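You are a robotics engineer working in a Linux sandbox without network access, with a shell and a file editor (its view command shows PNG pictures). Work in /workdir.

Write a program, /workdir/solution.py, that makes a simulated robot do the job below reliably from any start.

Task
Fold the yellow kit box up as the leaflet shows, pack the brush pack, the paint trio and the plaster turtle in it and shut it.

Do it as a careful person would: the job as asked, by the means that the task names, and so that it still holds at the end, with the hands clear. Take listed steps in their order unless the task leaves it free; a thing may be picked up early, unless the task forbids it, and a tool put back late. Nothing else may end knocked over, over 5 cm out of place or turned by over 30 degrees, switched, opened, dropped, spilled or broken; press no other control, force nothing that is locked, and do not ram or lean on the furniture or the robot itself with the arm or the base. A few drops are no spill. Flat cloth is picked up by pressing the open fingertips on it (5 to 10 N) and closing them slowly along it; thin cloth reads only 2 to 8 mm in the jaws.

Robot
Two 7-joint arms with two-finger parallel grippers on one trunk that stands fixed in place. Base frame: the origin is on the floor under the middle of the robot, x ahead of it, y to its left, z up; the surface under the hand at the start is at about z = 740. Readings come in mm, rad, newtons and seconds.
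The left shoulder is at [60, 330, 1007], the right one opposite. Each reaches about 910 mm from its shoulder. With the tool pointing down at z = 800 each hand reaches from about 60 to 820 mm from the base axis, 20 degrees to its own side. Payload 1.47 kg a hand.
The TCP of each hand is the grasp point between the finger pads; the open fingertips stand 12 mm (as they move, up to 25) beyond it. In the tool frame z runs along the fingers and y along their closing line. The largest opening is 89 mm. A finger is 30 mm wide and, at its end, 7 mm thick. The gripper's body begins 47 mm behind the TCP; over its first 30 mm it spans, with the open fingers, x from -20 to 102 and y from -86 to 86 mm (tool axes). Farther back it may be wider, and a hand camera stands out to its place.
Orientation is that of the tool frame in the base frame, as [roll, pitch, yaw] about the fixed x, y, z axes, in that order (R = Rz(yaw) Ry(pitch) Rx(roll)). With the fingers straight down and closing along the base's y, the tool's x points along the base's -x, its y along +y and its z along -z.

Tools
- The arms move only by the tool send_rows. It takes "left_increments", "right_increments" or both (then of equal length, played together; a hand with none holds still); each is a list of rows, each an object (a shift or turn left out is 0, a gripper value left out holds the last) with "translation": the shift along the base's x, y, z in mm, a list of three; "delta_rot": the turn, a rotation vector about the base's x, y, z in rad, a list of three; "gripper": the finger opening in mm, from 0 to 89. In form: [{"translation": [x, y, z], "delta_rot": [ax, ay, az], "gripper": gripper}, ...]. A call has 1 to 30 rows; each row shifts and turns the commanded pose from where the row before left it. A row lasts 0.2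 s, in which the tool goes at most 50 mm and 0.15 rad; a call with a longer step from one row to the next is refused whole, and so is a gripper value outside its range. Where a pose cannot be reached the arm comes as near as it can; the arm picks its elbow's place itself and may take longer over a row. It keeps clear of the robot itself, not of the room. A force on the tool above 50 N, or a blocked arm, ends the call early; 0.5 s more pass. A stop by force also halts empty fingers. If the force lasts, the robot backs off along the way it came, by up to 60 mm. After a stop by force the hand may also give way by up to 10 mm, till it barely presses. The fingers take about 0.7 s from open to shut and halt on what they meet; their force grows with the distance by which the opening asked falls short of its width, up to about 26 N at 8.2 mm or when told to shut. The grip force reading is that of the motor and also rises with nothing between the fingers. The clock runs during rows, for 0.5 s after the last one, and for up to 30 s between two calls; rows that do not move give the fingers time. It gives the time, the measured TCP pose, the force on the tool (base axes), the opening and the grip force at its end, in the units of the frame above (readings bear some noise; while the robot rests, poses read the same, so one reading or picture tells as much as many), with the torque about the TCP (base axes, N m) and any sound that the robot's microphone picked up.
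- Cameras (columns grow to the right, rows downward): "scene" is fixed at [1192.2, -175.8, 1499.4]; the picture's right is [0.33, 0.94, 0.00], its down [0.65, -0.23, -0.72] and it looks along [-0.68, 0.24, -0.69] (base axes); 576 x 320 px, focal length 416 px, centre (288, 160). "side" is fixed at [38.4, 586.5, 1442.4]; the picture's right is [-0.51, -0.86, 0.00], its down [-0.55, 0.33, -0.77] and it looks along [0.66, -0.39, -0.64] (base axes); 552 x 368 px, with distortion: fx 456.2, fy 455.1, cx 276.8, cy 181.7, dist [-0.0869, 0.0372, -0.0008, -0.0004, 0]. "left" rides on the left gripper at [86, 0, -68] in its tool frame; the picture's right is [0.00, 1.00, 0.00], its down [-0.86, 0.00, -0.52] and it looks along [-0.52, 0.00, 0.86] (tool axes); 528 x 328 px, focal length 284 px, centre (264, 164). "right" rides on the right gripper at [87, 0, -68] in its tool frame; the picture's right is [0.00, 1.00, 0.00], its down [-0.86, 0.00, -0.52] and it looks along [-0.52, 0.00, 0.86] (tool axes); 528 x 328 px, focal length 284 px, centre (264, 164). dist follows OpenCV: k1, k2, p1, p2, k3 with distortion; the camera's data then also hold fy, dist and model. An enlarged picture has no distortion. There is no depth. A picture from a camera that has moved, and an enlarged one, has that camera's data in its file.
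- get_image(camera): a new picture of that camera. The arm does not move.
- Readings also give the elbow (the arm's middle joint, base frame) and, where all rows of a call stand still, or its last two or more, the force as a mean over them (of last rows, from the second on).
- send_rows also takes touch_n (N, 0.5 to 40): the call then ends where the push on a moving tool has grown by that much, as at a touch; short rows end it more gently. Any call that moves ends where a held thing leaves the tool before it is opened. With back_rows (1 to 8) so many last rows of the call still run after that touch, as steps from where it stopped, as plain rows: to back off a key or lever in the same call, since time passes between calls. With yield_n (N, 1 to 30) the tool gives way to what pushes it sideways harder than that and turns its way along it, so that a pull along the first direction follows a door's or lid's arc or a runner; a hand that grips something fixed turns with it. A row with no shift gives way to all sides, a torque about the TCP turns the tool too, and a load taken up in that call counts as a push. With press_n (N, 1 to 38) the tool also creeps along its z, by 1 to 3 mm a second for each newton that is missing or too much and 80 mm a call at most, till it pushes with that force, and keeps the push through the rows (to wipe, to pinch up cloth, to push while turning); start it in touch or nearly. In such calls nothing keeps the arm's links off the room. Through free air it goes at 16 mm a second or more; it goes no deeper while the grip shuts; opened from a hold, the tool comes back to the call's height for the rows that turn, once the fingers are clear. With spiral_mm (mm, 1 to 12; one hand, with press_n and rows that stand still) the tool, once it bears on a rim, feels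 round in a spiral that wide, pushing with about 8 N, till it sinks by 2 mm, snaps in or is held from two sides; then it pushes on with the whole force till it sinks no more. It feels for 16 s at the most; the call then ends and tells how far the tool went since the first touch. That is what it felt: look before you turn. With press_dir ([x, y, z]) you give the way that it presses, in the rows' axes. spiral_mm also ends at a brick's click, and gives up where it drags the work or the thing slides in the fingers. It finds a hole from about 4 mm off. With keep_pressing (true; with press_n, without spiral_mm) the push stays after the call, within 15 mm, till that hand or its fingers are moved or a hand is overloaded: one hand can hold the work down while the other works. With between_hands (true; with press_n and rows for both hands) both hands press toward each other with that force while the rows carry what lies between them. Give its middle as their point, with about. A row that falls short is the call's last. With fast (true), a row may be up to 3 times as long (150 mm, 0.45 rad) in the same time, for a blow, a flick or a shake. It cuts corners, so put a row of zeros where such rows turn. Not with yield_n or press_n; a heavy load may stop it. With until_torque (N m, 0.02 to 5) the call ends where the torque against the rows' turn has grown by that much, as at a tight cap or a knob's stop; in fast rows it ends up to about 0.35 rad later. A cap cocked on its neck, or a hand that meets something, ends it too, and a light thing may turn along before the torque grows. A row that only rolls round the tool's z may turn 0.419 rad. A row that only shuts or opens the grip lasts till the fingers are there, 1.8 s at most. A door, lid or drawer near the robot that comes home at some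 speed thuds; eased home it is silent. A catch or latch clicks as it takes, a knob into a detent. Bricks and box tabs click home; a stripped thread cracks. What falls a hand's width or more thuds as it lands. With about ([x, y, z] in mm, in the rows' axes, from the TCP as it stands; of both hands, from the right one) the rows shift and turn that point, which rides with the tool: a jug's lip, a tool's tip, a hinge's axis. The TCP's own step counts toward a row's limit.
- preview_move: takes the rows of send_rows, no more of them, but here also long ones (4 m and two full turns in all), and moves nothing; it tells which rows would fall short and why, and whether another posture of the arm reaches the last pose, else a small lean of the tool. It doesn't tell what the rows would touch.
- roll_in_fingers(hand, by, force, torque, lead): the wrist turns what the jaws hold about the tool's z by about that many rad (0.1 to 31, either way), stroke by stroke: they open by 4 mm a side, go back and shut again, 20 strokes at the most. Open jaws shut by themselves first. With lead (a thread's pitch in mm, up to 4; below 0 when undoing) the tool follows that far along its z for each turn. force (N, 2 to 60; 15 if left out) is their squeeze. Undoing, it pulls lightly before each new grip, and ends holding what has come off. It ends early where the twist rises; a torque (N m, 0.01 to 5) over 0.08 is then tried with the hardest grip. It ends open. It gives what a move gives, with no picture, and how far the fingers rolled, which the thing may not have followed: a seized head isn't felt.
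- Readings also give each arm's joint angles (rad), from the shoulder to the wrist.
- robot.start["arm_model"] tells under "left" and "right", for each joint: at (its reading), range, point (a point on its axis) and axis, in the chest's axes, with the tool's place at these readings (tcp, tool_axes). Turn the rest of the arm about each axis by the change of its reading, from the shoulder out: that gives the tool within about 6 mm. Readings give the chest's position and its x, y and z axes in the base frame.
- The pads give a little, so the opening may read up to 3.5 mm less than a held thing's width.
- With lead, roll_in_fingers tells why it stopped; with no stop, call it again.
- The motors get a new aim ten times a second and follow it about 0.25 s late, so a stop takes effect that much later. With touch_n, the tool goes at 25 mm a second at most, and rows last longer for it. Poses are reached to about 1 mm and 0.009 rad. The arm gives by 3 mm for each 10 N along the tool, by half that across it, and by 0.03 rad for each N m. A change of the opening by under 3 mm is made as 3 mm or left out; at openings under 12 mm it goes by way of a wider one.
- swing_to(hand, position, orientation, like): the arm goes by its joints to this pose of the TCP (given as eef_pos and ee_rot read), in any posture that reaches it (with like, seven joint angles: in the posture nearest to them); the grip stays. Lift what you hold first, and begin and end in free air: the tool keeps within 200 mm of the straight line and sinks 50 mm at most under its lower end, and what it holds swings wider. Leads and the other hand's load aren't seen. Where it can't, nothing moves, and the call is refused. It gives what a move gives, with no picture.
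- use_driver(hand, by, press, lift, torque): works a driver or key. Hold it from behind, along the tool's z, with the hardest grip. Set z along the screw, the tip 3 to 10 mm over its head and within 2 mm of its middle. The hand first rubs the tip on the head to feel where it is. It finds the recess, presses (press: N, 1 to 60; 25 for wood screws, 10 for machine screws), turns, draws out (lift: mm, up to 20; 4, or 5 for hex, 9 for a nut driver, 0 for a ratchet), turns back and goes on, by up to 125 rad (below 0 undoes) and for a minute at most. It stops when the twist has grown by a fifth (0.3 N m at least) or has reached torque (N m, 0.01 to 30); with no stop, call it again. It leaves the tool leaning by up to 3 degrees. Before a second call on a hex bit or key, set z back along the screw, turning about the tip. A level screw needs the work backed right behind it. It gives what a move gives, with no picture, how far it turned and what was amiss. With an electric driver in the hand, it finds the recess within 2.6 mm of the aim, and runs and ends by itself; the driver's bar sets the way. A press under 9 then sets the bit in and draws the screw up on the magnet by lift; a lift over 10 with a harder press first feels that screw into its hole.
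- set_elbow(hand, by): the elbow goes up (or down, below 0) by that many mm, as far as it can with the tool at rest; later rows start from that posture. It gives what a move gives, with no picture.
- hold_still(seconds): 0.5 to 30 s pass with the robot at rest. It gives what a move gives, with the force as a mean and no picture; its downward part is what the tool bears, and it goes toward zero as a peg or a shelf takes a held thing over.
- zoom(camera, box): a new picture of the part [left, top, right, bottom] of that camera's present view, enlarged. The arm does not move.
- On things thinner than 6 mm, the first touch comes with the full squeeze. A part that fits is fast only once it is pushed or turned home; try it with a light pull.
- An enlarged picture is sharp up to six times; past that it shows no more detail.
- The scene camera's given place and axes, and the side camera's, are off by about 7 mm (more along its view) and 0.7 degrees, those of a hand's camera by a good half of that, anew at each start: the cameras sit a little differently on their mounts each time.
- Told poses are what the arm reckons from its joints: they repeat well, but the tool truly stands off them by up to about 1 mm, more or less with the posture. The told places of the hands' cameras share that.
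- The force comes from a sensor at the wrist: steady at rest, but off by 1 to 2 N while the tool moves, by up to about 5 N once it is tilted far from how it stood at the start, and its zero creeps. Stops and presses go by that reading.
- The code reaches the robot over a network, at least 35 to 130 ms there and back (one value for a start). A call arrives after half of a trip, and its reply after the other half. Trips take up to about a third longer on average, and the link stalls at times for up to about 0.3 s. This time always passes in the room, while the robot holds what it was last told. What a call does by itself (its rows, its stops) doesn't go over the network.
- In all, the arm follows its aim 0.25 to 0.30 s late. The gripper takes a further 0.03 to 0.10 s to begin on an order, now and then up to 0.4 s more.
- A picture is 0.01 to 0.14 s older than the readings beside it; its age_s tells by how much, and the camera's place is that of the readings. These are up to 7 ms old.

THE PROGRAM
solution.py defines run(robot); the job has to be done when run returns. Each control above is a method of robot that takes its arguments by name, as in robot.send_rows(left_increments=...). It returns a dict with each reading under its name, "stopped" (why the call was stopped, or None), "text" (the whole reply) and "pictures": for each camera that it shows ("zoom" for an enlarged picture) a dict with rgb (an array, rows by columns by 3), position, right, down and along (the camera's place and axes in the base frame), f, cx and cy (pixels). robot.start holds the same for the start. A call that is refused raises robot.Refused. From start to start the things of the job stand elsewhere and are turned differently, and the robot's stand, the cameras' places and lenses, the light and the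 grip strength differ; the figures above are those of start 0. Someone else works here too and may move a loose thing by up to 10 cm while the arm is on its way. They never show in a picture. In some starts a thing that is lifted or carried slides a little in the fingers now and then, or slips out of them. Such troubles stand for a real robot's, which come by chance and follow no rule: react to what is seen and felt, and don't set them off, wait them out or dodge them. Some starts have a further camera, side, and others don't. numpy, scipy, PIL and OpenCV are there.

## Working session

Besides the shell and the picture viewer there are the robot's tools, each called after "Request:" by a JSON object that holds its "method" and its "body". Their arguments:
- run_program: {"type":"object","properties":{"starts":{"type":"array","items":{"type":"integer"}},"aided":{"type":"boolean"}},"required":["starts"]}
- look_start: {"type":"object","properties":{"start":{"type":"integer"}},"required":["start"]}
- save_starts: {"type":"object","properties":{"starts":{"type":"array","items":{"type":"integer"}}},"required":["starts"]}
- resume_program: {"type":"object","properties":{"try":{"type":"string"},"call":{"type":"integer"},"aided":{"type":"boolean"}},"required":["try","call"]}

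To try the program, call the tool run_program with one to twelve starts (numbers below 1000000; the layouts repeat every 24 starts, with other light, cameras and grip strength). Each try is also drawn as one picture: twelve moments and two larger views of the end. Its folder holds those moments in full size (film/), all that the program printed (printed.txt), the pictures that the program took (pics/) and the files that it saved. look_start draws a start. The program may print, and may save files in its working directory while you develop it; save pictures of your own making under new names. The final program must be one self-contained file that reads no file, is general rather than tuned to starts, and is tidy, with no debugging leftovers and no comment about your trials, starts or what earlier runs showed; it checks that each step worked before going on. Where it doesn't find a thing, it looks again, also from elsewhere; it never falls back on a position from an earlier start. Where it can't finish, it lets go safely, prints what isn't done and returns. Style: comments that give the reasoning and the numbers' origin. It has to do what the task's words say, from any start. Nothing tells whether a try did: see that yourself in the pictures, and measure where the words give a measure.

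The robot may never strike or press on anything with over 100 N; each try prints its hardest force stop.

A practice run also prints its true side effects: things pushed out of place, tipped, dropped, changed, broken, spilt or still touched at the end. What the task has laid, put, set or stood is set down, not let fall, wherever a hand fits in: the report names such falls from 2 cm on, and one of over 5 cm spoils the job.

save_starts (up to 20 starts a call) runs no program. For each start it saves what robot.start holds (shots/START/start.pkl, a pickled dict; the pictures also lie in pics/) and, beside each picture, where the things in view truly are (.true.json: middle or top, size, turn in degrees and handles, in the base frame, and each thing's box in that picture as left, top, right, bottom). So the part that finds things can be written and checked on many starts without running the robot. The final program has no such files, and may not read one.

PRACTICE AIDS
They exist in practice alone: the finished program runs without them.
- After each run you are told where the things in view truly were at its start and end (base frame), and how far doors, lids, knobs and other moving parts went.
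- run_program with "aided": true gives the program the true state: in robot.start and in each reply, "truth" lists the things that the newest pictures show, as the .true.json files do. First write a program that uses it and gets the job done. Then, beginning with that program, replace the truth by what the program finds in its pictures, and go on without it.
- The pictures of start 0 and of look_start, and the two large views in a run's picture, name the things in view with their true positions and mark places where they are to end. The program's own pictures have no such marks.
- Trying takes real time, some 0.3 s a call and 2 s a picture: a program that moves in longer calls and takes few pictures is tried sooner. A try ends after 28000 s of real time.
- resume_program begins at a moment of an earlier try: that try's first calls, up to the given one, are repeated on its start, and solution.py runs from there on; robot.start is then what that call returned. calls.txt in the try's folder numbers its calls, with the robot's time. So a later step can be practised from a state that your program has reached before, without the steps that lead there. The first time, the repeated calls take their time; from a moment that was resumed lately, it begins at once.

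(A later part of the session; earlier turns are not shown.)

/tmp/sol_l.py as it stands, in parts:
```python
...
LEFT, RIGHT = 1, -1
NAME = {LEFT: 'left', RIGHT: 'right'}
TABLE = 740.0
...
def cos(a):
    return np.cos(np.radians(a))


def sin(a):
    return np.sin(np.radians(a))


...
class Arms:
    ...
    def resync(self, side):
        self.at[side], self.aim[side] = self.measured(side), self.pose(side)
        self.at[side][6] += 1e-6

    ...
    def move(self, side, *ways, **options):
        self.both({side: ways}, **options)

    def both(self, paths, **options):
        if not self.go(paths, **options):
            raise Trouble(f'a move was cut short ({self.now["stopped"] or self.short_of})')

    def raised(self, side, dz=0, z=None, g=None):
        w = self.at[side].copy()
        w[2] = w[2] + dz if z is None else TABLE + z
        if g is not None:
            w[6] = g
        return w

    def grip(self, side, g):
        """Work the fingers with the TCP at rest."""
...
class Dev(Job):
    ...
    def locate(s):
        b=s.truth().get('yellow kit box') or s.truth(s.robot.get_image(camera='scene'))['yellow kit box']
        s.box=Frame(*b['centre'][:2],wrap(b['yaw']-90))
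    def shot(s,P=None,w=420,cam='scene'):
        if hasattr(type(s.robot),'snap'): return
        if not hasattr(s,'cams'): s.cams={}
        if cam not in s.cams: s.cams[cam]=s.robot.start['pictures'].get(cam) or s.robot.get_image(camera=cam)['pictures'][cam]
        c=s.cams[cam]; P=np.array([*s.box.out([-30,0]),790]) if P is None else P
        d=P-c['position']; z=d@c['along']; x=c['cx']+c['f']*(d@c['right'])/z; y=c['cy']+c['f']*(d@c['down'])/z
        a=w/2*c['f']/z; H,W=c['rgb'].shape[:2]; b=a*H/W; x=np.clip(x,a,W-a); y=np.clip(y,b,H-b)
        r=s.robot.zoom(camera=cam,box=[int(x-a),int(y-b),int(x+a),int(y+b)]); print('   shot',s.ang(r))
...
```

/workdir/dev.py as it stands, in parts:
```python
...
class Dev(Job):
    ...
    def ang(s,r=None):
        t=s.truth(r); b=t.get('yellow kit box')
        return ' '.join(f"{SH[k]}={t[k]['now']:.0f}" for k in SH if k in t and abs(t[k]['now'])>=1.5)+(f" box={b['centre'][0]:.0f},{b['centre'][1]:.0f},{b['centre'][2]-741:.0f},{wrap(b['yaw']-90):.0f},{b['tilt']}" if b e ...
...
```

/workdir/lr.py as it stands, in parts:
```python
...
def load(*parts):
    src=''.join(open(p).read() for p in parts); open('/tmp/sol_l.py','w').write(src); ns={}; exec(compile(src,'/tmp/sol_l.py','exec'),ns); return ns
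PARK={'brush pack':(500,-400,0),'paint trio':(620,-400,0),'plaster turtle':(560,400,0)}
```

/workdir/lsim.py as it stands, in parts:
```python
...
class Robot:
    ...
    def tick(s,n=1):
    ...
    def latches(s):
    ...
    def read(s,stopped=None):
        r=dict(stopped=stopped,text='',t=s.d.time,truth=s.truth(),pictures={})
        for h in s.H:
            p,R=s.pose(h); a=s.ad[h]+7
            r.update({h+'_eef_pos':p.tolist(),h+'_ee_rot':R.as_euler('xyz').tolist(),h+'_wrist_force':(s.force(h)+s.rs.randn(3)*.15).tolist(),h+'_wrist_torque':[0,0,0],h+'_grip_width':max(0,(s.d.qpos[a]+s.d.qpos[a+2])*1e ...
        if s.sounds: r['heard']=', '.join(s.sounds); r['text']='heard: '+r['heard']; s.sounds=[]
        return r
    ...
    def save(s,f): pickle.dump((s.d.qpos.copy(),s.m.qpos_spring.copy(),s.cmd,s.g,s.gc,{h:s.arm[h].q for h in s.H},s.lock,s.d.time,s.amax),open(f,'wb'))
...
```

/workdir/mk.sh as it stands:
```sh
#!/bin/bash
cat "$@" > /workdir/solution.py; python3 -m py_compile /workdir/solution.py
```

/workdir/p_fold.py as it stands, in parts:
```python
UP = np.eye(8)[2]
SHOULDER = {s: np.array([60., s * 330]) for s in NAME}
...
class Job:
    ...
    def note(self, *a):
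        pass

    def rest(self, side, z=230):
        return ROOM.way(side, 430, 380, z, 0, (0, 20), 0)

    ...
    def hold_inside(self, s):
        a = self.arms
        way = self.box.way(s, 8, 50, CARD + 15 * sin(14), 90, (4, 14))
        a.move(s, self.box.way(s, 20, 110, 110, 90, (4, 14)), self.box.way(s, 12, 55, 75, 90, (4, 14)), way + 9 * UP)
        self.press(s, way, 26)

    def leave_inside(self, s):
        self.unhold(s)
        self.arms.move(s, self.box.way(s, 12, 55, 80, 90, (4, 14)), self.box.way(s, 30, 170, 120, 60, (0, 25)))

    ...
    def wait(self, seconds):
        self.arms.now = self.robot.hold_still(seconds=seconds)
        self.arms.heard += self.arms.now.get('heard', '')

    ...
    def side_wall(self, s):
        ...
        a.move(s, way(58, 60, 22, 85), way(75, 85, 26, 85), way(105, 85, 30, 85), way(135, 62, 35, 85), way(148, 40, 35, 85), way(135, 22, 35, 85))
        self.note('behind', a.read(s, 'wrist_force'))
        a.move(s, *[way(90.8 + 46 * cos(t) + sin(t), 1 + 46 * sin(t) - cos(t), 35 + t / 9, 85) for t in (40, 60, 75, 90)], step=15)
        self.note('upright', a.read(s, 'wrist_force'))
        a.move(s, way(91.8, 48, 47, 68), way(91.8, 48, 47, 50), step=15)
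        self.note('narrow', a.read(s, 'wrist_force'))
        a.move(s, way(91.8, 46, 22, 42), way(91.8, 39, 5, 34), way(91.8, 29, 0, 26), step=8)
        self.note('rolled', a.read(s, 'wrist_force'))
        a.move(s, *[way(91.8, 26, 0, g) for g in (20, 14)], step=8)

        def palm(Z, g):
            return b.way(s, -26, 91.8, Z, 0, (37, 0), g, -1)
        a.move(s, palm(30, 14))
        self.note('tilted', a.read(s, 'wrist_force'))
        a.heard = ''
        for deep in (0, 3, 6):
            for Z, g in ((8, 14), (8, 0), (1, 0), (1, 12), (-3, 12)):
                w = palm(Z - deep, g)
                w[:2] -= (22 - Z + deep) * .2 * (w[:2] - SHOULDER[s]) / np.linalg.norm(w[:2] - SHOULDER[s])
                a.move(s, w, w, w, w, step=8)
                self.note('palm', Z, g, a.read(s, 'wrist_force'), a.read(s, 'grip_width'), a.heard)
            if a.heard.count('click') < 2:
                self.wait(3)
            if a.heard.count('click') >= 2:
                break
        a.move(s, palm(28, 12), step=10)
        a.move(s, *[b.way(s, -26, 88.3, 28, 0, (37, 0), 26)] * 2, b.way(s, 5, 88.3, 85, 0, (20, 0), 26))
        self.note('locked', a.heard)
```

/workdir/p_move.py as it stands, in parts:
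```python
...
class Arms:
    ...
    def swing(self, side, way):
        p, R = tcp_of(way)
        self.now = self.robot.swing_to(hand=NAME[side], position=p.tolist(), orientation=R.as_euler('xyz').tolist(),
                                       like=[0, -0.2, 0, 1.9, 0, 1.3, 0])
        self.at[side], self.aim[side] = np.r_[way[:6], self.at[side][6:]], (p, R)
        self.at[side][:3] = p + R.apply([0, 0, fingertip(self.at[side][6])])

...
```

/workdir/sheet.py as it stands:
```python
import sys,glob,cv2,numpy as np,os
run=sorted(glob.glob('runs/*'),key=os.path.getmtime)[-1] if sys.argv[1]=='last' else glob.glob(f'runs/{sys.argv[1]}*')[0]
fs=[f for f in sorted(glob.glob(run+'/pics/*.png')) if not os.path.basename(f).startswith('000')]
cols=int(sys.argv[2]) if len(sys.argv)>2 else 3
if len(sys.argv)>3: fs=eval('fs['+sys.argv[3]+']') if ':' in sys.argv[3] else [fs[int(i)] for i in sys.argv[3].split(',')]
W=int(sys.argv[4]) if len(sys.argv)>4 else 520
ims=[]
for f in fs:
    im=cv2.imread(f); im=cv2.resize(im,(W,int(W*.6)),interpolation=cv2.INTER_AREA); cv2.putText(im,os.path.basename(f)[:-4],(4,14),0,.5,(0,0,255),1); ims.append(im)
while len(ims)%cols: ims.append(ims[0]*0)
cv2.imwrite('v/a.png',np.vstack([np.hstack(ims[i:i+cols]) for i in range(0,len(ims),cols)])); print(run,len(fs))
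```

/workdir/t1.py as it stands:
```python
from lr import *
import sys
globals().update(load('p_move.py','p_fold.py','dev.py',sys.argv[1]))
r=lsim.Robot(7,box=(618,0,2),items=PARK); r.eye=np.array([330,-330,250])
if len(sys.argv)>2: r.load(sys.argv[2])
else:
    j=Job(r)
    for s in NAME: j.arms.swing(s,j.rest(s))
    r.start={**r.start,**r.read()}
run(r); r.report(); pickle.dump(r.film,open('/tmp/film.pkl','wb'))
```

Request:
{"method": "resume_program", "body": {"try": "044_start17", "call": 100, "aided": true}}

```text
start 17: the program ran to its end; ended at 264 s after 44 calls; force stops 0; side effects: kit box is still touched; picture: runs/045_start17/film.png
truly, at the start (base frame, mm): yellow kit box middle [646.0, -32.0, 741.0], turned 113.0 degrees; brush pack middle [734.0, -356.0, 748.0], turned -97.0 degrees; yellow kit box inside top [643.0, -33.0, 742.0], turned 113.0 degrees; paint trio middle [621.0, -321.0, 749.0], turned 135.0 degrees; plaster turtle middle [585.0, 272.0, 749.0], turned 16.0 degrees; yellow kit box right inner wall middle [577.0, 133.0, 741.0], turned to 0.0 degrees (shut 90.0, open 0.0); yellow kit box left lid wing middle [539.0, -189.0, 741.0], turned to 0.0 degrees (shut 90.0, open 0.0); yellow kit box tuck flap middle [430.0, -123.0, 741.0], turned to -0.0 degrees (shut 90.0, open 0.0); yellow kit box right back ear middle [531.0, 40.0, 741.0], turned to 0.0 degrees (shut 90.0, open 0.0); yellow kit box right lid wing middle [459.0, 1.0, 741.0], turned to 0.0 degrees (shut 90.0, open 0.0); yellow kit box right wall top middle [588.0, 106.0, 741.0], turned to 0.0 degrees (shut 90.0, open 0.0); yellow kit box lid middle [500.0, -94.0, 741.0], turned to -0.0 degrees (shut 90.0, open 0.0); yellow kit box right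 outer wall middle [600.0, 78.0, 741.0], turned to -0.0 degrees (shut 90.0, open 0.0); yellow kit box left back ear middle [618.0, -164.0, 741.0], turned to 0.0 degrees (shut 90.0, open 0.0); yellow kit box back wall middle [573.0, -63.0, 741.0], turned to -0.0 degrees (shut 90.0, open 0.0); yellow kit box right front ear middle [675.0, 101.0, 741.0], turned to -0.0 degrees (shut 90.0, open 0.0)
truly, at the end (base frame, mm): yellow kit box middle [499.0, 9.0, 741.0], turned 96.0 degrees; brush pack middle [734.0, -356.0, 748.0], turned -97.0 degrees; yellow kit box inside top [495.0, 8.0, 742.0], turned 96.0 degrees; paint trio middle [621.0, -321.0, 749.0], turned 135.0 degrees; plaster turtle middle [585.0, 272.0, 749.0], turned 16.0 degrees; yellow kit box left front ear middle [537.0, -76.0, 768.0], turned to 91.6 degrees (shut 90.0, open 0.0); yellow kit box left back ear middle [477.0, -82.0, 768.0], turned to 90.2 degrees (shut 90.0, open 0.0); yellow kit box right wall top middle [490.0, 97.0, 797.0], turned to 87.9 degrees (shut 90.0, open 0.0); yellow kit box left outer wall middle [510.0, -110.0, 741.0], turned to 0.4 degrees (shut 90.0, open 0.0); yellow kit box front wall middle [551.0, 14.0, 769.0], turned to 88.9 degrees (shut 90.0, open 0.0); yellow kit box right front ear middle [520.0, 100.0, 768.0], turned to 89.4 degrees (shut 90.0, open 0.0); yellow kit box right lid wing middle [433.0, 106.0, 849.0], turned to 0.7 degrees (shut 90.0, open 0.0); yellow kit box right inner wall middle [490.0, 94.0, 770.0], turned to 91.4 degrees (shut 90.0, open 0.0); yellow kit box right outer wall middle [490.0, 99.0, 769.0], turned to 89.5 degrees (shut 90.0, open 0.0); yellow kit box back wall middle [446.0, 3.0, 769.0], turned to 87.2 degrees (shut 90.0, open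 0.0); yellow kit box left wall top middle [513.0, -140.0, 741.0], turned to 0.1 degrees (shut 90.0, open 0.0)
truly, parts that move: yellow kit box right inner wall turns from 90 (shut) to 0 (open) degrees: 0 at the start, 0 to 106.4 on the way, 91.4 at the end; yellow kit box left lid wing turns from 90 (shut) to 0 (open) degrees: 0 at the start, -3 to 0.2 on the way, -1.2 at the end; yellow kit box tuck flap turns from 90 (shut) to 0 (open) degrees: -0 at the start, -26.6 to 77.8 on the way, 3.8 at the end; yellow kit box right back ear turns from 90 (shut) to 0 (open) degrees: 0 at the start, -39.2 to 160.8 on the way, 89.4 at the end; yellow kit box right lid wing turns from 90 (shut) to 0 (open) degrees: 0 at the start, 0 to 0.8 on the way, 0.7 at the end; yellow kit box right wall top turns from 90 (shut) to 0 (open) degrees: 0 at the start, -4.6 to 100.1 on the way, 87.9 at the end; yellow kit box lid turns from 90 (shut) to 0 (open) degrees: -0 at the start, -0 to 8.7 on the way, 0.7 at the end; yellow kit box right outer wall turns from 90 (shut) to 0 (open) degrees: -0 at the start, -0.3 to 90.9 on the way, 89.5 at the end
RT=98 RI=55 box=503,8,0,3,0
233 behind [-0.1  0.1 -0.4] H [-2.6  0.3 28.6] | LFe=92 RFe=89 LBe=90 RBe=88 F=90 B=86 RO=50 RT=54 RI=29 box=503,8,0,3,0
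   shot LFe=92 RFe=89 LBe=90 RBe=88 F=90 B=86 RO=50 RT=54 RI=29 box=503,8,0,3,0
235 upright [ 0.   0.9 -0.4] H [-2.5  0.6 28.5] | LFe=92 RFe=89 LBe=90 RBe=89 F=90 B=86 RO=87 RT=54 RI=29 box=503,8,0,3,0
   shot LFe=92 RFe=89 LBe=90 RBe=89 F=90 B=86 RO=87 RT=54 RI=29 box=503,8,0,3,0
236 narrow [-0.4  0.5  0.2] H [-2.   0.2 27.9] | LFe=92 RFe=90 LBe=90 RBe=92 F=90 B=86 RO=88 RT=54 RI=29 box=503,8,0,3,0
   shot LFe=92 RFe=90 LBe=90 RBe=92 F=90 B=86 RO=88 RT=54 RI=29 box=503,8,0,3,0
239 rolled [ 0.3 -0.5  0.3] H [-1.9  0.6 28.1] | LFe=92 RFe=89 LBe=90 RBe=89 F=90 B=86 RO=89 RT=98 RI=50 box=503,8,0,3,0
   shot LFe=92 RFe=89 LBe=90 RBe=89 F=90 B=86 RO=89 RT=98 RI=50 box=503,8,0,3,0
resume 4
242 tilted [ 4.  -0.4  0.8] H [-3.2  1.4 28.8] | LFe=92 RFe=89 LBe=90 RBe=89 F=90 B=86 RO=89 RT=84 RI=85 box=499,8,0,6,0
244 palm 8 14 [ 1.4 -1.  11.3] 14.8  H [-2.9  1.5 28.2] | LFe=92 RFe=89 LBe=90 RBe=89 F=90 B=86 RO=89 RT=79 RI=93 box=499,8,0,6,0
246 palm 8 0 [  4.7 -10.1   5.6] 8.4  H [-1.8  2.5 27.2] | LFe=92 RFe=90 LBe=90 RBe=90 F=90 B=86 RO=90 RT=74 RI=106 box=499,9,0,6,0
247 palm 1 0 [-2.9 -5.5 20.6] 7.6  H [-1.1  3.  26. ] | LFe=92 RFe=90 LBe=90 RBe=89 F=90 B=86 RO=90 RT=77 RI=103 box=499,9,0,6,0
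248 palm 1 12 [-2.3  3.3 21.8] 12.0  H [-2.4  1.9 27.9] | LFe=92 RFe=91 LBe=90 RBe=91 F=90 B=86 RO=90 RT=81 RI=99 box=499,9,0,6,0
250 palm -3 12 [-4.2  4.  29.1] 12.0  H [-2.3  2.1 27.3] | LFe=92 RFe=91 LBe=90 RBe=91 F=89 B=86 RO=90 RT=82 RI=97 box=499,9,0,6,0
255 palm 8 14 [-0.2  3.9 16. ] 12.0  H [-2.4  1.5 27.8] | LFe=92 RFe=91 LBe=90 RBe=91 F=89 B=86 RO=90 RT=86 RI=94 box=499,8,0,5,0
257 palm 8 0 [ 3.6 -6.9  8.2] 7.6  H [-1.3  3.2 25.9] | LFe=92 RFe=89 LBe=90 RBe=89 F=89 B=86 RO=90 RT=87 RI=93 box=499,9,0,6,0
258 palm 1 0 [-1.7 -4.6 32.2] 7.6 click, click H [-3.1  1.8 28.5] | LFe=92 RFe=89 LBe=90 RBe=89 F=89 B=86 RO=90 RT=89 RI=92 box=499,9,0,5,0 heard:click, click
259 palm 1 12 [-3.7  3.4 26.9] 12.0 click, click H [-2.6  2.  27.4] | LFe=92 RFe=90 LBe=90 RBe=91 F=89 B=87 RO=90 RT=88 RI=91 box=499,9,0,5,0
261 palm -3 12 [-5.3  4.8 33.3] 12.0 click, click H [-2.3  2.1 27.6] | LFe=92 RFe=91 LBe=90 RBe=91 F=89 B=87 RO=90 RT=88 RI=91 box=499,9,0,5,0
264 locked click, click H [-3.1  1.5 29.1] | LFe=92 RFe=89 LBe=90 F=89 B=87 RO=90 RT=88 RI=91 box=499,9,0,6,0
   shot LFe=92 RFe=89 LBe=90 F=89 B=87 RO=90 RT=88 RI=91 box=499,9,0,6,0
```

```bash
cd /workdir; head -20 runs/045_start17/printed.txt; tail -5 runs/045_start17/calls.txt; python3 sheet.py last 3 -6: 520
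```

```text
208 down 0.9511183333939925 [-2.3  0.4  6.3] H [-2.7  0.7 28.4] | LFe=92 RFe=90 LBe=90 RBe=78 F=90 B=91 box=503,9,0,2,0
209 at edge 0.6224973139791032 [-0.7  7.4  4.5] H [-2.8  0.6 28.5] | LFe=92 RFe=90 LBe=90 RBe=78 F=90 B=91 box=503,8,0,2,0
213 lifting [-1.1  6.1  6.6] H [-2.9  0.4 28.3] | LFe=92 RFe=90 LBe=90 RBe=78 F=90 B=91 RT=8 RI=45 box=503,8,0,2,0
218 stood [-0.5  0.7  0. ] H [-2.8  0.2 28.6] | LFe=92 RFe=90 LBe=90 RBe=78 F=90 B=90 RO=8 RT=13 RI=51 box=503,8,0,3,0
219 pinched [ 2.4 -3.1  0. ] 2.0 H [-2.9  0.3 28.4] | LFe=92 RFe=90 LBe=90 RBe=78 F=90 B=90 RO=8 RT=14 RI=55 box=503,8,0,3,0
222 outer up [-1.6  0.8  4.4] H [-2.4  0.6 28.3] | LFe=92 RFe=90 LBe=90 RBe=89 F=90 B=84 RO=88 RT=-5 RI=7 box=503,8,0,3,0
223 open [-0.4  0.3  1.5] H [-3.   0.6 28.5] | LFe=92 RFe=90 LBe=90 RBe=92 F=90 B=84 RO=88 RT=2 RI=20 box=503,8,0,3,0
   shot LFe=92 RFe=90 LBe=90 RBe=92 F=90 B=84 RO=88 RT=2 RI=20 box=503,8,0,3,0
224 over 86 [0.3 0.4 0.5] H [-3.   0.2 28.3] | LFe=92 RFe=90 LBe=90 RBe=92 F=90 B=84 RO=90 RT=2 RI=24 box=503,8,0,3,0
225 over 80 [-0.9  3.6  3.1] H [-2.6  0.3 28.7] | LFe=92 RFe=95 LBe=90 RBe=92 F=90 B=84 RO=91 RT=13 RI=40 box=503,8,0,3,0
226 over 74 [-0.8  2.9  3.8] H [-2.6  0.3 28.2] | LFe=92 RFe=106 LBe=90 RBe=96 F=90 B=84 RO=91 RT=42 RI=42 box=503,8,0,3,0
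226 over 68 [0.9 0.3 2.5] H [-2.7  0.3 28.4] | LFe=92 RFe=95 LBe=90 RBe=92 F=90 B=84 RO=90 RT=68 RI=44 box=503,8,0,3,0
227 over 63 [-0.3 -0.5  3.2] H [-2.6  0.4 28.7] | LFe=92 RFe=90 LBe=90 RBe=89 F=90 B=85 RO=87 RT=84 RI=45 box=503,8,0,3,0
228 over 59 [-0.2 -0.7  2. ] H [-2.6  0.4 28.4] | LFe=92 RFe=89 LBe=90 RBe=89 F=90 B=85 RO=89 RT=94 RI=51 box=503,8,0,3,0
229 over 57 [-0.7 -0.9  0.9] H [-2.5  0.5 28.3] | LFe=92 RFe=89 LBe=90 RBe=89 F=90 B=85 RO=89 RT=98 RI=55 box=503,8,0,3,0
233 behind [-0.1  0.1 -0.4] H [-2.6  0.3 28.6] | LFe=92 RFe=89 LBe=90 RBe=88 F=90 B=86 RO=50 RT=54 RI=29 box=503,8,0,3,0
   shot LFe=92 RFe=89 LBe=90 RBe=88 F=90 B=86 RO=50 RT=54 RI=29 box=503,8,0,3,0
235 upright [ 0.   0.9 -0.4] H [-2.5  0.6 28.5] | LFe=92 RFe=89 LBe=90 RBe=89 F=90 B=86 RO=87 RT=54 RI=29 box=503,8,0,3,0
   shot LFe=92 RFe=89 LBe=90 RBe=89 F=90 B=86 RO=87 RT=54 RI=29 box=503,8,0,3,0
236 narrow [-0.4  0.5  0.2] H [-2.   0.2 27.9] | LFe=92 RFe=90 LBe=90 RBe=92 F=90 B=86 RO=88 RT=54 RI=29 box=503,8,0,3,0
140 259.4 s send_rows
141 260.8 s send_rows
142 262.1 s send_rows
143 263.9 s send_rows
144 263.9 s zoom
runs/045_start17 6
```

View /workdir/v/a.png

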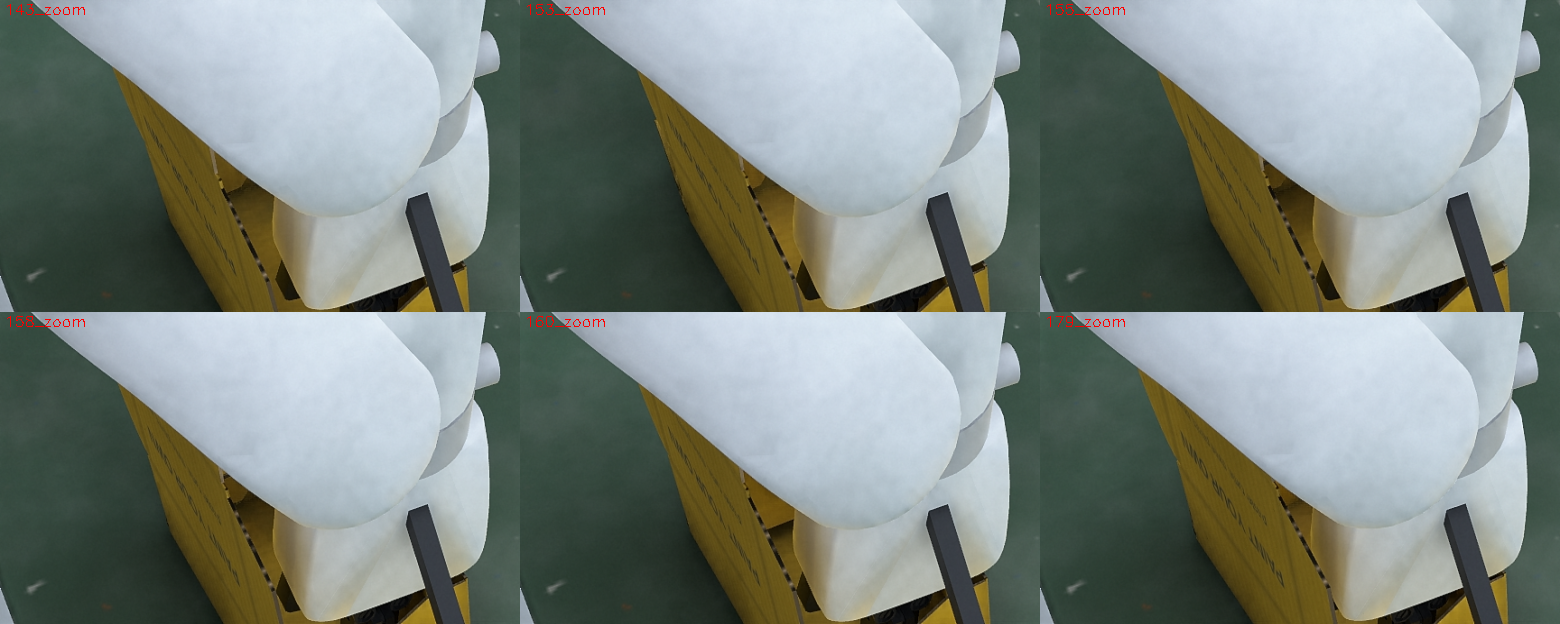

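```bash
cd /workdir
python3 - <<'E'
s=open('p_fold.py').read()
s=s.replace("""        a.move(s, *[way(91.8, 26, 0, g) for g in (20, 14)], step=8)

""","\n")
s=s.replace("        a.move(s, palm(30, 14))\n","        a.move(s, palm(31, 26), palm(29, 20), palm(28, 14), step=12)\n")
s=s.replace("""            for Z, g in ((8, 14), (8, 0), (1, 0), (1, 12), (-3, 12)):""","""            for Z, g in ((2, 14), (2, 0), (-2, 0), (-2, 12), (-4, 12)):""")
s=s.replace("for deep in (0, 3, 6):","for deep in (0, 2, 4):")
s=s.rstrip()+'''

    def pinch_wing(self, s):
        """Hold the upright lid from the side, across the wing's crease."""
        def way(out, g):
            return self.box.way(s, -55, 72 + out * sin(60), 110 + out * cos(60), 90, (0, 60), g)
        self.arms.move(s, way(110, 40), way(75, 40), way(0, 40), *[way(0, g) for g in (20, 0, 0, 0)])
        self.note('wing held', self.arms.read(s, 'wrist_force'), self.arms.read(s, 'grip_width'))
        return [way(0, 20), way(0, 40), way(0, 40), way(90, 40)]

    def on_tuck(self, s, t, g=60):
        # The front fingertip is on the tuck, 36 mm from its crease, and the tuck is bent by t degrees.
        X = -55 + 36 * sin(t) - cos(t) - 6.5 * np.clip(2 * cos(t), 0, 1)
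        return self.box.way(s, X, 8, 158.4 + 36 * cos(t) + 4 * sin(t), 90, (0, 15), g, 1)

    def bend_tuck(self, s, start):
        a = self.arms
        first = self.on_tuck(s, start)
        a.move(s, np.r_[first[:2], TABLE + 235, first[3:]], first)
        a.move(s, *[self.on_tuck(s, t) for t in np.linspace(start, 135, (135 - start) // 10)], step=15)
        a.move(s, self.on_tuck(s, 135, 45), self.on_tuck(s, 135, 30))
        self.note('tuck bent', a.read(s, 'wrist_force'))

    def clamp(self, s):
        a = self.arms
        a.move(s, self.on_tuck(s, 150, 20), self.on_tuck(s, 165, 12), *[self.on_tuck(s, 180, 0)] * 3)
        self.note('clamped', a.read(s, 'wrist_force'), a.read(s, 'grip_width'))

    def unclamp(self, s):
        a = self.arms
        a.move(s, self.on_tuck(s, 165, 12), self.on_tuck(s, 150, 22), self.on_tuck(s, 135, 34), self.on_tuck(s, 120, 45),
               *[self.on_tuck(s, t) for t in (105, 90, 70)])
        self.note('unclamped', a.read(s, 'wrist_force'))

    def wing(self, s):
        a, b = self.arms, self.box

        def way(X, Y, back, Z=110):
            return b.way(s, -3 - X, Y - 6, Z, 0, (-back, 53))
        a.move(s, way(80, 190, 0, 130), way(100, 165, 14), way(98, 128, 14))
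        arc = [way(68, 131, 14), way(47, 127, 14), way(30, 113, 8), way(11, 95, 0), way(11, 80, 0), way(15, 66, 0), way(24, 58, -8)]
        a.move(s, *arc, step=15)
        self.note('wing', a.read(s, 'wrist_force'))
        self.wait(3)
        a.move(s, *arc[-2:2:-1], way(5, 150, 0, 120))
        self.note('   let go')

    def shut(self, s):
        a, b = self.arms, self.box

        def vee(t, v):
            # The lid is t degrees from upright and makes a V of v degrees with the tuck; a fingertip is on each leg.
            r = 36 - v / 9
            lean = t - v / 2
            return b.way(s, -53 + 101.4 * sin(t) - r * cos(v / 2) * sin(lean), 8, 57 + 101.4 * cos(t) - r * cos(v / 2) * cos(lean),
                         90, (lean, 15 * max(0, 1 - t / 35)), 2 * r * sin(v / 2) + 2 * (v > 0))

        def top(t, lean, g):
            return b.way(s, -53 + 73 * sin(t) - cos(t), 8, 58 + 73 * cos(t), 90, (lean, 0), g, -1)
        a.at[s] = a.at[s] * [1, 1, 1, 1, 1, 1, 1, 0]
        a.move(s, *[vee(t, 0) for t in range(5, 36, 5)])
        self.note('lid 35', a.read(s, 'wrist_force'))
        for t, v in ((42, 22), (47, 40), (52, 56), (57, 66), (62, 68), (67, 68)):
            a.move(s, vee(t, v), step=8)
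            self.note('vee', t, v, a.read(s, 'wrist_force'))
        a.move(s, top(67, 33, 34), top(68, 20, 50), top(70, 5, 60), step=10)
        self.note('opened', a.read(s, 'wrist_force'))
        for t in (76, 82, 88, 92, 96):
            a.move(s, top(t, -5, 60), step=6)
            self.note('top', t, a.read(s, 'wrist_force'))
        self.wait(4)
        a.move(s, a.raised(s, 15), a.raised(s, 100))
        self.note('shut', a.heard)
'''
open('p_fold.py','w').write(s)
E
cat lr.py
cat > e16.py <<'E'
def main(j,a):
    loc=hasattr(type(j.robot),'snap')
    j.locate()
    if loc: j.robot.eye=np.array([330,-200,200]); j.robot.at=[0,0,90]; j.robot.f=520
    a.at[LEFT][3]=0; a.resync(LEFT); a.at[RIGHT][3]=-90; a.resync(RIGHT)
    if loc: j.side_wall(LEFT)
    j.locate(); j.leave_inside(RIGHT); a.move(LEFT,j.box.way(LEFT,20,110,110,60,(4,14))); j.locate(); j.hold_inside(LEFT); j.locate()
    j.side_wall(RIGHT)
    j.leave_inside(LEFT); a.both({s:[j.rest(s)] for s in NAME}); j.note('end'); j.shot()
    if loc: j.robot.save('/tmp/s_up.pkl')
E
cat > e17.py <<'E'
def main(j,a):
    loc=hasattr(type(j.robot),'snap')
    j.locate()
    if loc: j.robot.eye=np.array([330,-200,200]); j.robot.at=[0,0,100]; j.robot.f=450
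    for s in NAME: a.at[s][3]=0; a.resync(s)
    back=j.pinch_wing(LEFT)
    j.bend_tuck(RIGHT,-15)
    a.move(LEFT,*back)
    j.clamp(RIGHT)
    j.wing(LEFT)
    j.unclamp(RIGHT); a.move(RIGHT,j.box.way(RIGHT,0,200,220,45,(0,40)))
    j.locate()
    a.move(LEFT,j.box.way(LEFT,0,150,230,60,(0,30)))
    j.bend_tuck(LEFT,70); j.clamp(LEFT)
    j.wing(RIGHT); a.move(RIGHT,j.rest(RIGHT))
    j.shut(LEFT)
E
ls /tmp/*.pkl; time python3 t1.py e16.py /tmp/s_side.pkl | cut -c1-200 | tail -32
```

```text
import pickle,lsim,sys,importlib
def load(*parts):
    src=''.join(open(p).read() for p in parts); open('/tmp/sol_l.py','w').write(src); ns={}; exec(compile(src,'/tmp/sol_l.py','exec'),ns); return ns
PARK={'brush pack':(500,-400,0),'paint trio':(620,-400,0),'plaster turtle':(560,400,0)}
/tmp/film.pkl
/tmp/s_ears.pkl
/tmp/s_long.pkl
/tmp/s_side.pkl
164 down 0.22519237595145114 [-1.4  0.5  4.5] | LFe=94 RFe=92 LBe=91 RBe=78 F=88 B=88 Lid=8 RW=11 Tk=4 box=517,-3,0,-1,0.1
166 at edge -0.9533635103459446 [ 0.3 10.2  5.5] | LFe=94 RFe=92 LBe=91 RBe=78 F=88 B=88 Lid=8 RW=11 Tk=4 box=517,-3,-0,-1,0.0
169 lifting [0.7 2.1 1.1] | LFe=94 RFe=92 LBe=91 RBe=78 F=87 B=88 RT=10 RI=50 Lid=8 RW=11 Tk=4 box=517,-4,0,-1,0.1
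172 stood [0.4 1.4 0.8] | LFe=94 RFe=92 LBe=91 RBe=78 F=87 B=88 RO=6 RT=10 RI=59 Lid=8 RW=11 Tk=4 box=518,-4,-0,-2,0.1
174 pinched [-0.4 -2.1  0.1] 1.161436127223845 | LFe=94 RFe=92 LBe=91 RBe=78 F=87 B=88 RO=6 RT=10 RI=62 Lid=8 RW=11 Tk=4 box=518,-4,-0,-2,0.1
176 outer up [ 1.8 -0.3  2.4] | LFe=94 RFe=92 LBe=91 RBe=88 F=87 B=80 RO=86 RT=-4 RI=8 Lid=7 RW=12 Tk=4 box=519,-6,-0,-1,0.1
178 open [0.4 1.2 1.3] | LFe=94 RFe=92 LBe=91 RBe=88 F=86 B=81 RO=87 RI=28 Lid=7 RW=12 Tk=4 box=519,-5,-0,-2,0.1
178 over 86 [-0.1  0.9  1.5] | LFe=94 RFe=92 LBe=91 RBe=89 F=86 B=81 RO=88 RT=2 RI=31 Lid=7 RW=12 Tk=4 box=519,-5,-0,-2,0.0
179 over 80 [0.4 1.3 3.9] | LFe=94 RFe=94 LBe=91 RBe=92 F=86 B=82 RO=91 RT=8 RI=47 Lid=8 RW=12 Tk=4 box=520,-5,-0,-2,0.1
180 over 74 [2.1 1.2 9.2] | LFe=94 RFe=111 LBe=91 RBe=108 F=82 B=81 RO=94 RT=16 RI=56 Lid=8 RW=12 Tk=4 box=520,-5,-0,-2,0.0
181 over 68 [ 1.6 -0.6  7.1] | LFe=94 RFe=114 LBe=91 RBe=111 F=77 B=75 RO=96 RT=53 RI=53 Lid=8 RW=12 Tk=4 box=520,-5,-0,-2,0.1
181 over 63 [ 0.7 -0.8  3. ] | LFe=94 RFe=92 LBe=91 RBe=91 F=76 B=75 RO=88 RT=59 RI=68 Lid=8 RW=12 Tk=4 box=520,-5,-0,-3,0.0
182 over 59 [ 0.5 -0.5  2.2] | LFe=94 RFe=89 LBe=91 RBe=89 F=76 B=75 RO=88 RT=58 RI=77 Lid=8 RW=12 Tk=4 box=521,-5,-0,-3,0.1
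183 over 57 [ 0.4 -1.4  2.5] | LFe=94 RFe=89 LBe=91 RBe=89 F=76 B=75 RO=88 RT=56 RI=88 Lid=8 RW=12 Tk=4 box=521,-4,-0,-3,0.1
186 behind [ 0.4  0.1 -0.1] | LFe=94 RFe=88 LBe=91 RBe=88 F=77 B=78 RO=51 RT=30 RI=49 Lid=7 RW=12 Tk=4 box=521,-4,0,-3,0.1
188 upright [0.  1.1 0.6] | LFe=94 RFe=89 LBe=91 RBe=89 F=77 B=79 RO=88 RT=28 RI=47 Lid=7 RW=12 Tk=4 box=522,-4,-0,-3,0.1
189 narrow [0.4 0.8 0.6] | LFe=94 RFe=95 LBe=91 RBe=95 F=77 B=80 RO=89 RT=27 RI=46 Lid=7 RW=12 Tk=4 box=522,-4,-0,-4,0.1
191 rolled [0.9 0.3 2.2] | LFe=94 RFe=93 LBe=91 RBe=94 F=77 B=81 RO=90 RT=58 RI=91 Lid=7 RW=11 Tk=4 box=522,-4,0,-4,0.1
193 tilted [0.1 0.4 3. ] | LFe=94 RFe=91 LBe=91 RBe=92 F=78 B=82 RO=90 RT=55 RI=115 Lid=8 RW=11 Tk=4 box=521,-4,0,-3,0.1
195 palm 2 14 [-3.   4.9 30.3] 14.41290813535349  | LFe=94 RFe=91 LBe=91 RBe=89 F=79 B=83 RO=89 RT=73 RI=99 Lid=7 RW=11 Tk=4 box=521,-4,-0,-3,0.0
196 palm 2 0 [ 0.3 -6.4 29.5] 6.20520942950997  | LFe=94 RFe=90 LBe=91 RBe=89 F=81 B=84 RO=89 RT=81 RI=100 Lid=8 RW=11 Tk=4 box=522,-4,-0,-3,0.1
197 palm -2 0 [-2.  -0.4 38.1] 6.13360837291803 click, click | LFe=94 RFe=89 LBe=91 RBe=89 F=84 B=84 RO=89 RT=91 RI=91 Lid=8 RW=11 Tk=4 box=522,-4,-0,-3,0.0 heard:click, click
199 palm -2 12 [ 1.4  6.7 38.7] 12.270935614920337 click, click | LFe=94 RFe=93 LBe=91 RBe=93 F=84 B=84 RO=91 RT=89 RI=87 Lid=8 RW=11 Tk=4 box=523,-4,-0,-3,0.1
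ERR ['main:558', 'side_wall:440', 'move:149', 'both:153'] Trouble('a move was cut short (force above 50 N (left))')
t=200 calls=27 pics=0 maxF=50 minarm=(np.float64(28.13486588282612), 'body', 'lump', 16) hits= {('left body', 'right wall top'): np.float64(44.6)}
real	0m12.168s
user	0m11.972s
sys	0m0.160s
```

```bash
cd /workdir; python3 - <<'E'
s=open('p_fold.py').read()
i=s.index("        for deep in (0, 2, 4):"); k=s.index("        a.move(s, palm(28, 12), step=10)")
s=s[:i]+'''        Z = 6
        for g in (14, 14, 0, 0, 12, 12, 0, 0, 12, 12, 0, 0, 12, 12):
            w = palm(Z, g)
            w[:2] -= (22 - Z) * .2 * (w[:2] - SHOULDER[s]) / np.linalg.norm(w[:2] - SHOULDER[s])
            a.move(s, *[w] * 7, step=8)
            self.note('palm', Z, g, a.read(s, 'wrist_force'), a.read(s, 'grip_width'), a.heard)
            if a.heard.count('click') >= 2:
                break
            Z = max(Z - np.clip((32 - a.read(s, 'wrist_force')[2]) / 2, -3, 5), -14)
        w[6] = 12
        a.move(s, w + 4 * UP, w + 4 * UP, w + 8 * UP)
'''+s[k:]
open('p_fold.py','w').write(s)
E
time python3 t1.py e16.py /tmp/s_side.pkl | cut -c1-200 | tail -42
```

```text
166 at edge -0.9533635103459446 [ 0.3 10.2  5.5] | LFe=94 RFe=92 LBe=91 RBe=78 F=88 B=88 Lid=8 RW=11 Tk=4 box=517,-3,-0,-1,0.0
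169 lifting [0.7 2.1 1.1] | LFe=94 RFe=92 LBe=91 RBe=78 F=87 B=88 RT=10 RI=50 Lid=8 RW=11 Tk=4 box=517,-4,0,-1,0.1
172 stood [0.4 1.4 0.8] | LFe=94 RFe=92 LBe=91 RBe=78 F=87 B=88 RO=6 RT=10 RI=59 Lid=8 RW=11 Tk=4 box=518,-4,-0,-2,0.1
174 pinched [-0.4 -2.1  0.1] 1.161436127223845 | LFe=94 RFe=92 LBe=91 RBe=78 F=87 B=88 RO=6 RT=10 RI=62 Lid=8 RW=11 Tk=4 box=518,-4,-0,-2,0.1
176 outer up [ 1.8 -0.3  2.4] | LFe=94 RFe=92 LBe=91 RBe=88 F=87 B=80 RO=86 RT=-4 RI=8 Lid=7 RW=12 Tk=4 box=519,-6,-0,-1,0.1
178 open [0.4 1.2 1.3] | LFe=94 RFe=92 LBe=91 RBe=88 F=86 B=81 RO=87 RI=28 Lid=7 RW=12 Tk=4 box=519,-5,-0,-2,0.1
178 over 86 [-0.1  0.9  1.5] | LFe=94 RFe=92 LBe=91 RBe=89 F=86 B=81 RO=88 RT=2 RI=31 Lid=7 RW=12 Tk=4 box=519,-5,-0,-2,0.0
179 over 80 [0.4 1.3 3.9] | LFe=94 RFe=94 LBe=91 RBe=92 F=86 B=82 RO=91 RT=8 RI=47 Lid=8 RW=12 Tk=4 box=520,-5,-0,-2,0.1
180 over 74 [2.1 1.2 9.2] | LFe=94 RFe=111 LBe=91 RBe=108 F=82 B=81 RO=94 RT=16 RI=56 Lid=8 RW=12 Tk=4 box=520,-5,-0,-2,0.0
181 over 68 [ 1.6 -0.6  7.1] | LFe=94 RFe=114 LBe=91 RBe=111 F=77 B=75 RO=96 RT=53 RI=53 Lid=8 RW=12 Tk=4 box=520,-5,-0,-2,0.1
181 over 63 [ 0.7 -0.8  3. ] | LFe=94 RFe=92 LBe=91 RBe=91 F=76 B=75 RO=88 RT=59 RI=68 Lid=8 RW=12 Tk=4 box=520,-5,-0,-3,0.0
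182 over 59 [ 0.5 -0.5  2.2] | LFe=94 RFe=89 LBe=91 RBe=89 F=76 B=75 RO=88 RT=58 RI=77 Lid=8 RW=12 Tk=4 box=521,-5,-0,-3,0.1
183 over 57 [ 0.4 -1.4  2.5] | LFe=94 RFe=89 LBe=91 RBe=89 F=76 B=75 RO=88 RT=56 RI=88 Lid=8 RW=12 Tk=4 box=521,-4,-0,-3,0.1
186 behind [ 0.4  0.1 -0.1] | LFe=94 RFe=88 LBe=91 RBe=88 F=77 B=78 RO=51 RT=30 RI=49 Lid=7 RW=12 Tk=4 box=521,-4,0,-3,0.1
188 upright [0.  1.1 0.6] | LFe=94 RFe=89 LBe=91 RBe=89 F=77 B=79 RO=88 RT=28 RI=47 Lid=7 RW=12 Tk=4 box=522,-4,-0,-3,0.1
189 narrow [0.4 0.8 0.6] | LFe=94 RFe=95 LBe=91 RBe=95 F=77 B=80 RO=89 RT=27 RI=46 Lid=7 RW=12 Tk=4 box=522,-4,-0,-4,0.1
191 rolled [0.9 0.3 2.2] | LFe=94 RFe=93 LBe=91 RBe=94 F=77 B=81 RO=90 RT=58 RI=91 Lid=7 RW=11 Tk=4 box=522,-4,0,-4,0.1
193 tilted [0.1 0.4 3. ] | LFe=94 RFe=91 LBe=91 RBe=92 F=78 B=82 RO=90 RT=55 RI=115 Lid=8 RW=11 Tk=4 box=521,-4,0,-3,0.1
195 palm 6 14 [-0.5  4.4 21.3] 14.39147171723439  | LFe=94 RFe=90 LBe=91 RBe=89 F=79 B=83 RO=89 RT=72 RI=101 Lid=8 RW=11 Tk=4 box=522,-4,-0,-3,0.1
197 palm 1.0 14 [-1.5  5.  32.4] 14.395389472513159  | LFe=94 RFe=92 LBe=91 RBe=89 F=81 B=84 RO=90 RT=84 RI=89 Lid=7 RW=11 Tk=4 box=522,-4,-0,-3,0.0
199 palm 1.1918858297872283 0 [-0.7 -1.9 26.2] 6.235197390165555 click, click | LFe=94 RFe=89 LBe=91 RBe=89 F=84 B=84 RO=89 RT=91 RI=91 Lid=8 RW=11 Tk=4 box=522,-4,-0,-3,0.1 heard:click, click
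203 locked click, click | LFe=94 RFe=89 LBe=91 RBe=89 F=84 B=85 RO=89 RT=85 RI=87 Lid=8 RW=11 Tk=4 box=523,-4,-0,-3,0.1
212 hold [ -2.2 -10.4  23.2] [ 1.2 -2.6 -0.8] | LFe=94 RFe=89 LBe=91 RBe=89 F=84 B=83 RO=89 RT=85 RI=87 Lid=7 RW=11 Tk=4 box=522,-8,-0,-3,0.1
215 down 0.7658263643510281 [-1.6 -0.9  6. ] | LFe=94 RFe=89 LBe=91 RBe=89 F=84 B=83 RO=89 RT=85 RI=87 Lid=7 RW=11 Tk=4 box=524,-11,-0,-2,0.1
216 at edge -0.4136720691264557 [-1.2 -9.3  5.5] | LFe=94 RFe=89 LBe=91 RBe=89 F=83 B=83 RO=89 RT=85 RI=87 Lid=7 RW=11 Tk=4 box=524,-8,-0,-2,0.0
220 lifting [-1.4 -6.1  6.7] | LFe=94 RFe=89 LBe=91 RBe=89 F=83 B=83 LT=6 LI=49 RO=89 RT=85 RI=87 Lid=7 RW=11 Tk=4 box=524,-6,-0,-2,0.1
223 stood [ 0.9 -1.6  0.9] | LFe=94 RFe=89 LBe=91 RBe=89 F=83 B=83 LO=7 LT=10 LI=59 RO=89 RT=85 RI=87 Lid=7 RW=11 Tk=4 box=524,-8,-0,-1,0.1
225 pinched [-3.8  0.4 -0.1] 1.054868253965782 | LFe=94 RFe=89 LBe=91 RBe=89 F=83 B=83 LO=8 LT=9 LI=60 RO=89 RT=85 RI=87 Lid=7 RW=11 Tk=4 box=526,-6,-0,-2,0.1
227 outer up [-0.4 -1.1  5. ] | LFe=93 RFe=89 LBe=91 RBe=89 F=83 B=83 LO=88 LT=-4 LI=6 RO=89 RT=85 RI=87 Lid=8 RW=11 Tk=4 box=527,-6,-0,-2,0.1
228 open [ 0.2 -1.1  1.7] | LFe=93 RFe=89 LBe=91 RBe=89 F=83 B=83 LO=89 LI=28 RO=89 RT=85 RI=87 Lid=7 RW=11 Tk=4 box=528,-8,-0,-1,0.0
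229 over 86 [-0.  -0.5  3.2] | LFe=94 RFe=89 LBe=94 RBe=89 F=83 B=83 LO=91 LT=3 LI=34 RO=89 RT=85 RI=87 Lid=7 RW=11 Tk=4 box=528,-8,-0,-1,0.1
230 over 80 [1.1 0.5 6.5] | LFe=98 RFe=89 LBe=95 RBe=89 F=83 B=83 LO=90 LT=10 LI=58 RO=89 RT=85 RI=87 Lid=7 RW=11 Tk=4 box=529,-9,-0,-0,0.0
231 over 74 [0.8 0.5 5.6] | LFe=98 RFe=89 LBe=95 RBe=89 F=83 B=83 LO=90 LT=26 LI=65 RO=89 RT=85 RI=87 Lid=7 RW=11 Tk=4 box=529,-9,-0,-0,0.1
231 over 68 [1.  0.4 2.8] | LFe=98 RFe=89 LBe=95 RBe=89 F=83 B=83 LO=87 LT=45 LI=67 RO=89 RT=85 RI=87 Lid=7 RW=11 Tk=4 box=530,-10,-0,0,0.1
232 over 63 [ 0.7 -0.   2.2] | LFe=92 RFe=89 LBe=91 RBe=89 F=84 B=83 LO=85 LT=54 LI=68 RO=89 RT=85 RI=87 Lid=7 RW=11 Tk=4 box=530,-10,-0,0,0.1
233 over 59 [0.3 0.1 1.9] | LFe=89 RFe=89 LBe=88 RBe=89 F=84 B=83 LO=85 LT=58 LI=73 RO=89 RT=85 RI=87 Lid=7 RW=11 Tk=4 box=530,-11,-0,1,0.1
233 over 57 [0.4 0.6 1.4] | LFe=89 RFe=89 LBe=89 RBe=89 F=84 B=83 LO=86 LT=59 LI=78 RO=89 RT=85 RI=87 Lid=7 RW=11 Tk=4 box=530,-11,-0,1,0.1
237 behind [-0.2  0.2 -0.1] | LFe=88 RFe=89 LBe=88 RBe=89 F=83 B=83 LO=48 LT=30 LI=43 RO=89 RT=85 RI=87 Lid=7 RW=11 Tk=4 box=531,-15,-0,2,0.1
239 upright [-0.6 -5.4 -1.8] | LFe=122 RFe=89 LBe=121 RBe=89 F=83 B=83 LO=95 LT=29 LI=41 RO=89 RT=85 RI=87 Lid=7 RW=11 Tk=4 box=531,-14,-0,2,0.1
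239 narrow [ 0.4 -2.9  1.7] | LFe=129 RFe=89 LBe=129 RBe=89 F=82 B=82 LO=97 LT=28 LI=41 RO=89 RT=84 RI=87 Lid=7 RW=11 Tk=5 box=531,-14,-0,2,0.1
ERR ['main:561', 'side_wall:428', 'move:149', 'both:153'] Trouble('a move was cut short (force above 50 N (right))')
t=242 calls=55 pics=0 maxF=51 minarm=(np.float64(27.18688316747904), 'lump', 'body', 50) hits= {('left body', 'right wall top'): np.float64(30.6), ('right knuckle-1', 'left inner wall'): 0, ('right lu
real	0m22.415s
user	0m22.419s
sys	0m0.110s
```

```bash
cd /workdir; ./mk.sh p_move.py p_fold.py dev.py e16.py; cat > t3.py <<'E'
from lr import *
import numpy as np, mujoco
globals().update(load('p_move.py','p_fold.py','dev.py'))
r=lsim.Robot(7,box=(505,0,0),items=PARK)
j=Job(r)
for s in NAME: j.arms.swing(s,j.rest(s))
names=[n for n in lsim.PAN if n!='base']
for i,n in enumerate(names):
    if 'wing' in n or n in('lid','tuck flap'): continue
    r.d.qpos[r.hq[i]]=np.pi/2; big=('ear' in n or n in('front wall','back wall'))
    r.amax[i]=155 if big else 95; r.m.qpos_spring[r.hq[i]]=np.radians(88 if big else 50)
r.lock={'left':1,'right':1}; r.latches(); r.tick(200)
print(Dev(r).ang(r.read())); r.save('/tmp/s_up.pkl')
E
python3 t3.py; time python3 t1.py e17.py /tmp/s_up.pkl | sed 's/LFe=.*F=/F=/; s/LO=.*RI=[0-9]*//' | cut -c1-300
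```

```text
LFe=90 RFe=90 LBe=90 RBe=90 F=90 B=90 LO=89 LT=85 LI=85 RO=89 RT=85 RI=85 box=505,-0,-0,0,0.1
14 wing held [-0.3  0.6  0.2] 1.670485052339481 | F=90 B=89  box=503,-0,-0,0,0.0
21 tuck bent [0.1 1.  2.5] | F=90 B=90  Tk=134 box=502,-0,0,-0,0.1
24 clamped [ 0.1 -0.9  8.5] 1.6670792272777175 | F=90 B=92  Tk=180 box=504,-1,0,0,0.2
31 wing [ 2.6  1.3 -0.2] | F=90 B=90  RW=160 Tk=180 box=504,-1,0,-0,0.1
35    let go | F=89 B=91  RW=97 Tk=180 box=504,-1,0,-0,0.1
37 unclamped [ 0.3 -0.1 -0.1] | F=89 B=89  RW=97 Tk=114 box=496,-2,-0,-0,0.1
46 tuck bent [-0.1 -0.  -0.3] | F=89 B=87  RW=97 Tk=135 box=496,-2,0,-0,0.2
47 clamped [0.3 0.7 7.3] 1.6778926343563347 | F=89 B=91  RW=97 Tk=180 box=496,-2,1,-0,0.9
53 wing [ 2.  -1.4 -0.3] | F=89 B=86  Lid=4 LW=160 RW=96 Tk=180 box=499,-2,-0,-0,0.1
57    let go | F=89 B=84  Lid=6 LW=97 RW=96 Tk=180 box=502,-3,0,-0,0.1
61 lid 35 [ 0.3 -0.2  7.5] | F=89 B=84  Lid=41 LW=97 RW=96 Tk=180 box=502,-3,3,-2,1.8
62 vee 42 22 [-0.6 -0.2  1.1] | F=89 B=92  Lid=38 LW=97 RW=96 Tk=158 box=497,-5,-0,-0,0.1
63 vee 47 40 [-0.6  0.   1.2] | F=89 B=92  Lid=41 LW=97 RW=96 Tk=144 box=500,-5,0,-0,0.1
64 vee 52 56 [-0.5 -0.2  1.4] | F=89 B=92  Lid=45 LW=97 RW=96 Tk=134 box=502,-5,0,-0,0.1
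64 vee 57 66 [-0.2  0.2  1.3] | F=89 B=92  Lid=50 LW=97 RW=96 Tk=128 box=504,-5,0,-0,0.1
65 vee 62 68 [-0.  -0.2  1.7] | F=89 B=92  Lid=56 LW=97 RW=96 Tk=127 box=504,-5,0,-0,0.1
66 vee 67 68 [0.5 0.1 1.9] | F=89 B=92  Lid=61 LW=97 RW=96 Tk=126 box=504,-5,0,-0,0.1
68 opened [-0.5  0.1  1.4] | F=89 B=92  Lid=63 LW=97 RW=96 Tk=113 box=508,-5,0,-0,0.1
69 top 76 [0.2 0.3 1.4] | F=89 B=92  Lid=70 LW=97 RW=96 Tk=113 box=508,-5,0,-0,0.1
70 top 82 [0.6 0.2 1.4] | F=89 B=92  Lid=77 LW=97 RW=96 Tk=113 box=508,-5,0,-0,0.1
70 top 88 [0.4 0.3 2. ] | F=89 B=92  Lid=85 LW=97 RW=96 Tk=113 box=508,-5,-0,-0,0.1
71 top 92 [0.4 0.1 1.8] | F=89 B=92  Lid=90 LW=97 RW=97 Tk=112 box=508,-5,-0,-0,0.1
72 top 96 [0.2 0.9 4.4] | F=89 B=92  Lid=94 LW=98 RW=98 Tk=114 box=508,-5,-0,-0,0.0
77 shut  | F=89 B=92  Lid=59 LW=97 RW=97 Tk=112 box=508,-4,0,-0,0.1
t=77 calls=37 pics=0 maxF=9 minarm=(np.float64(42.49745784317828), 'fing', 'fing', 19) hits= {}
real	0m15.936s
user	0m15.987s
sys	0m0.076s
```

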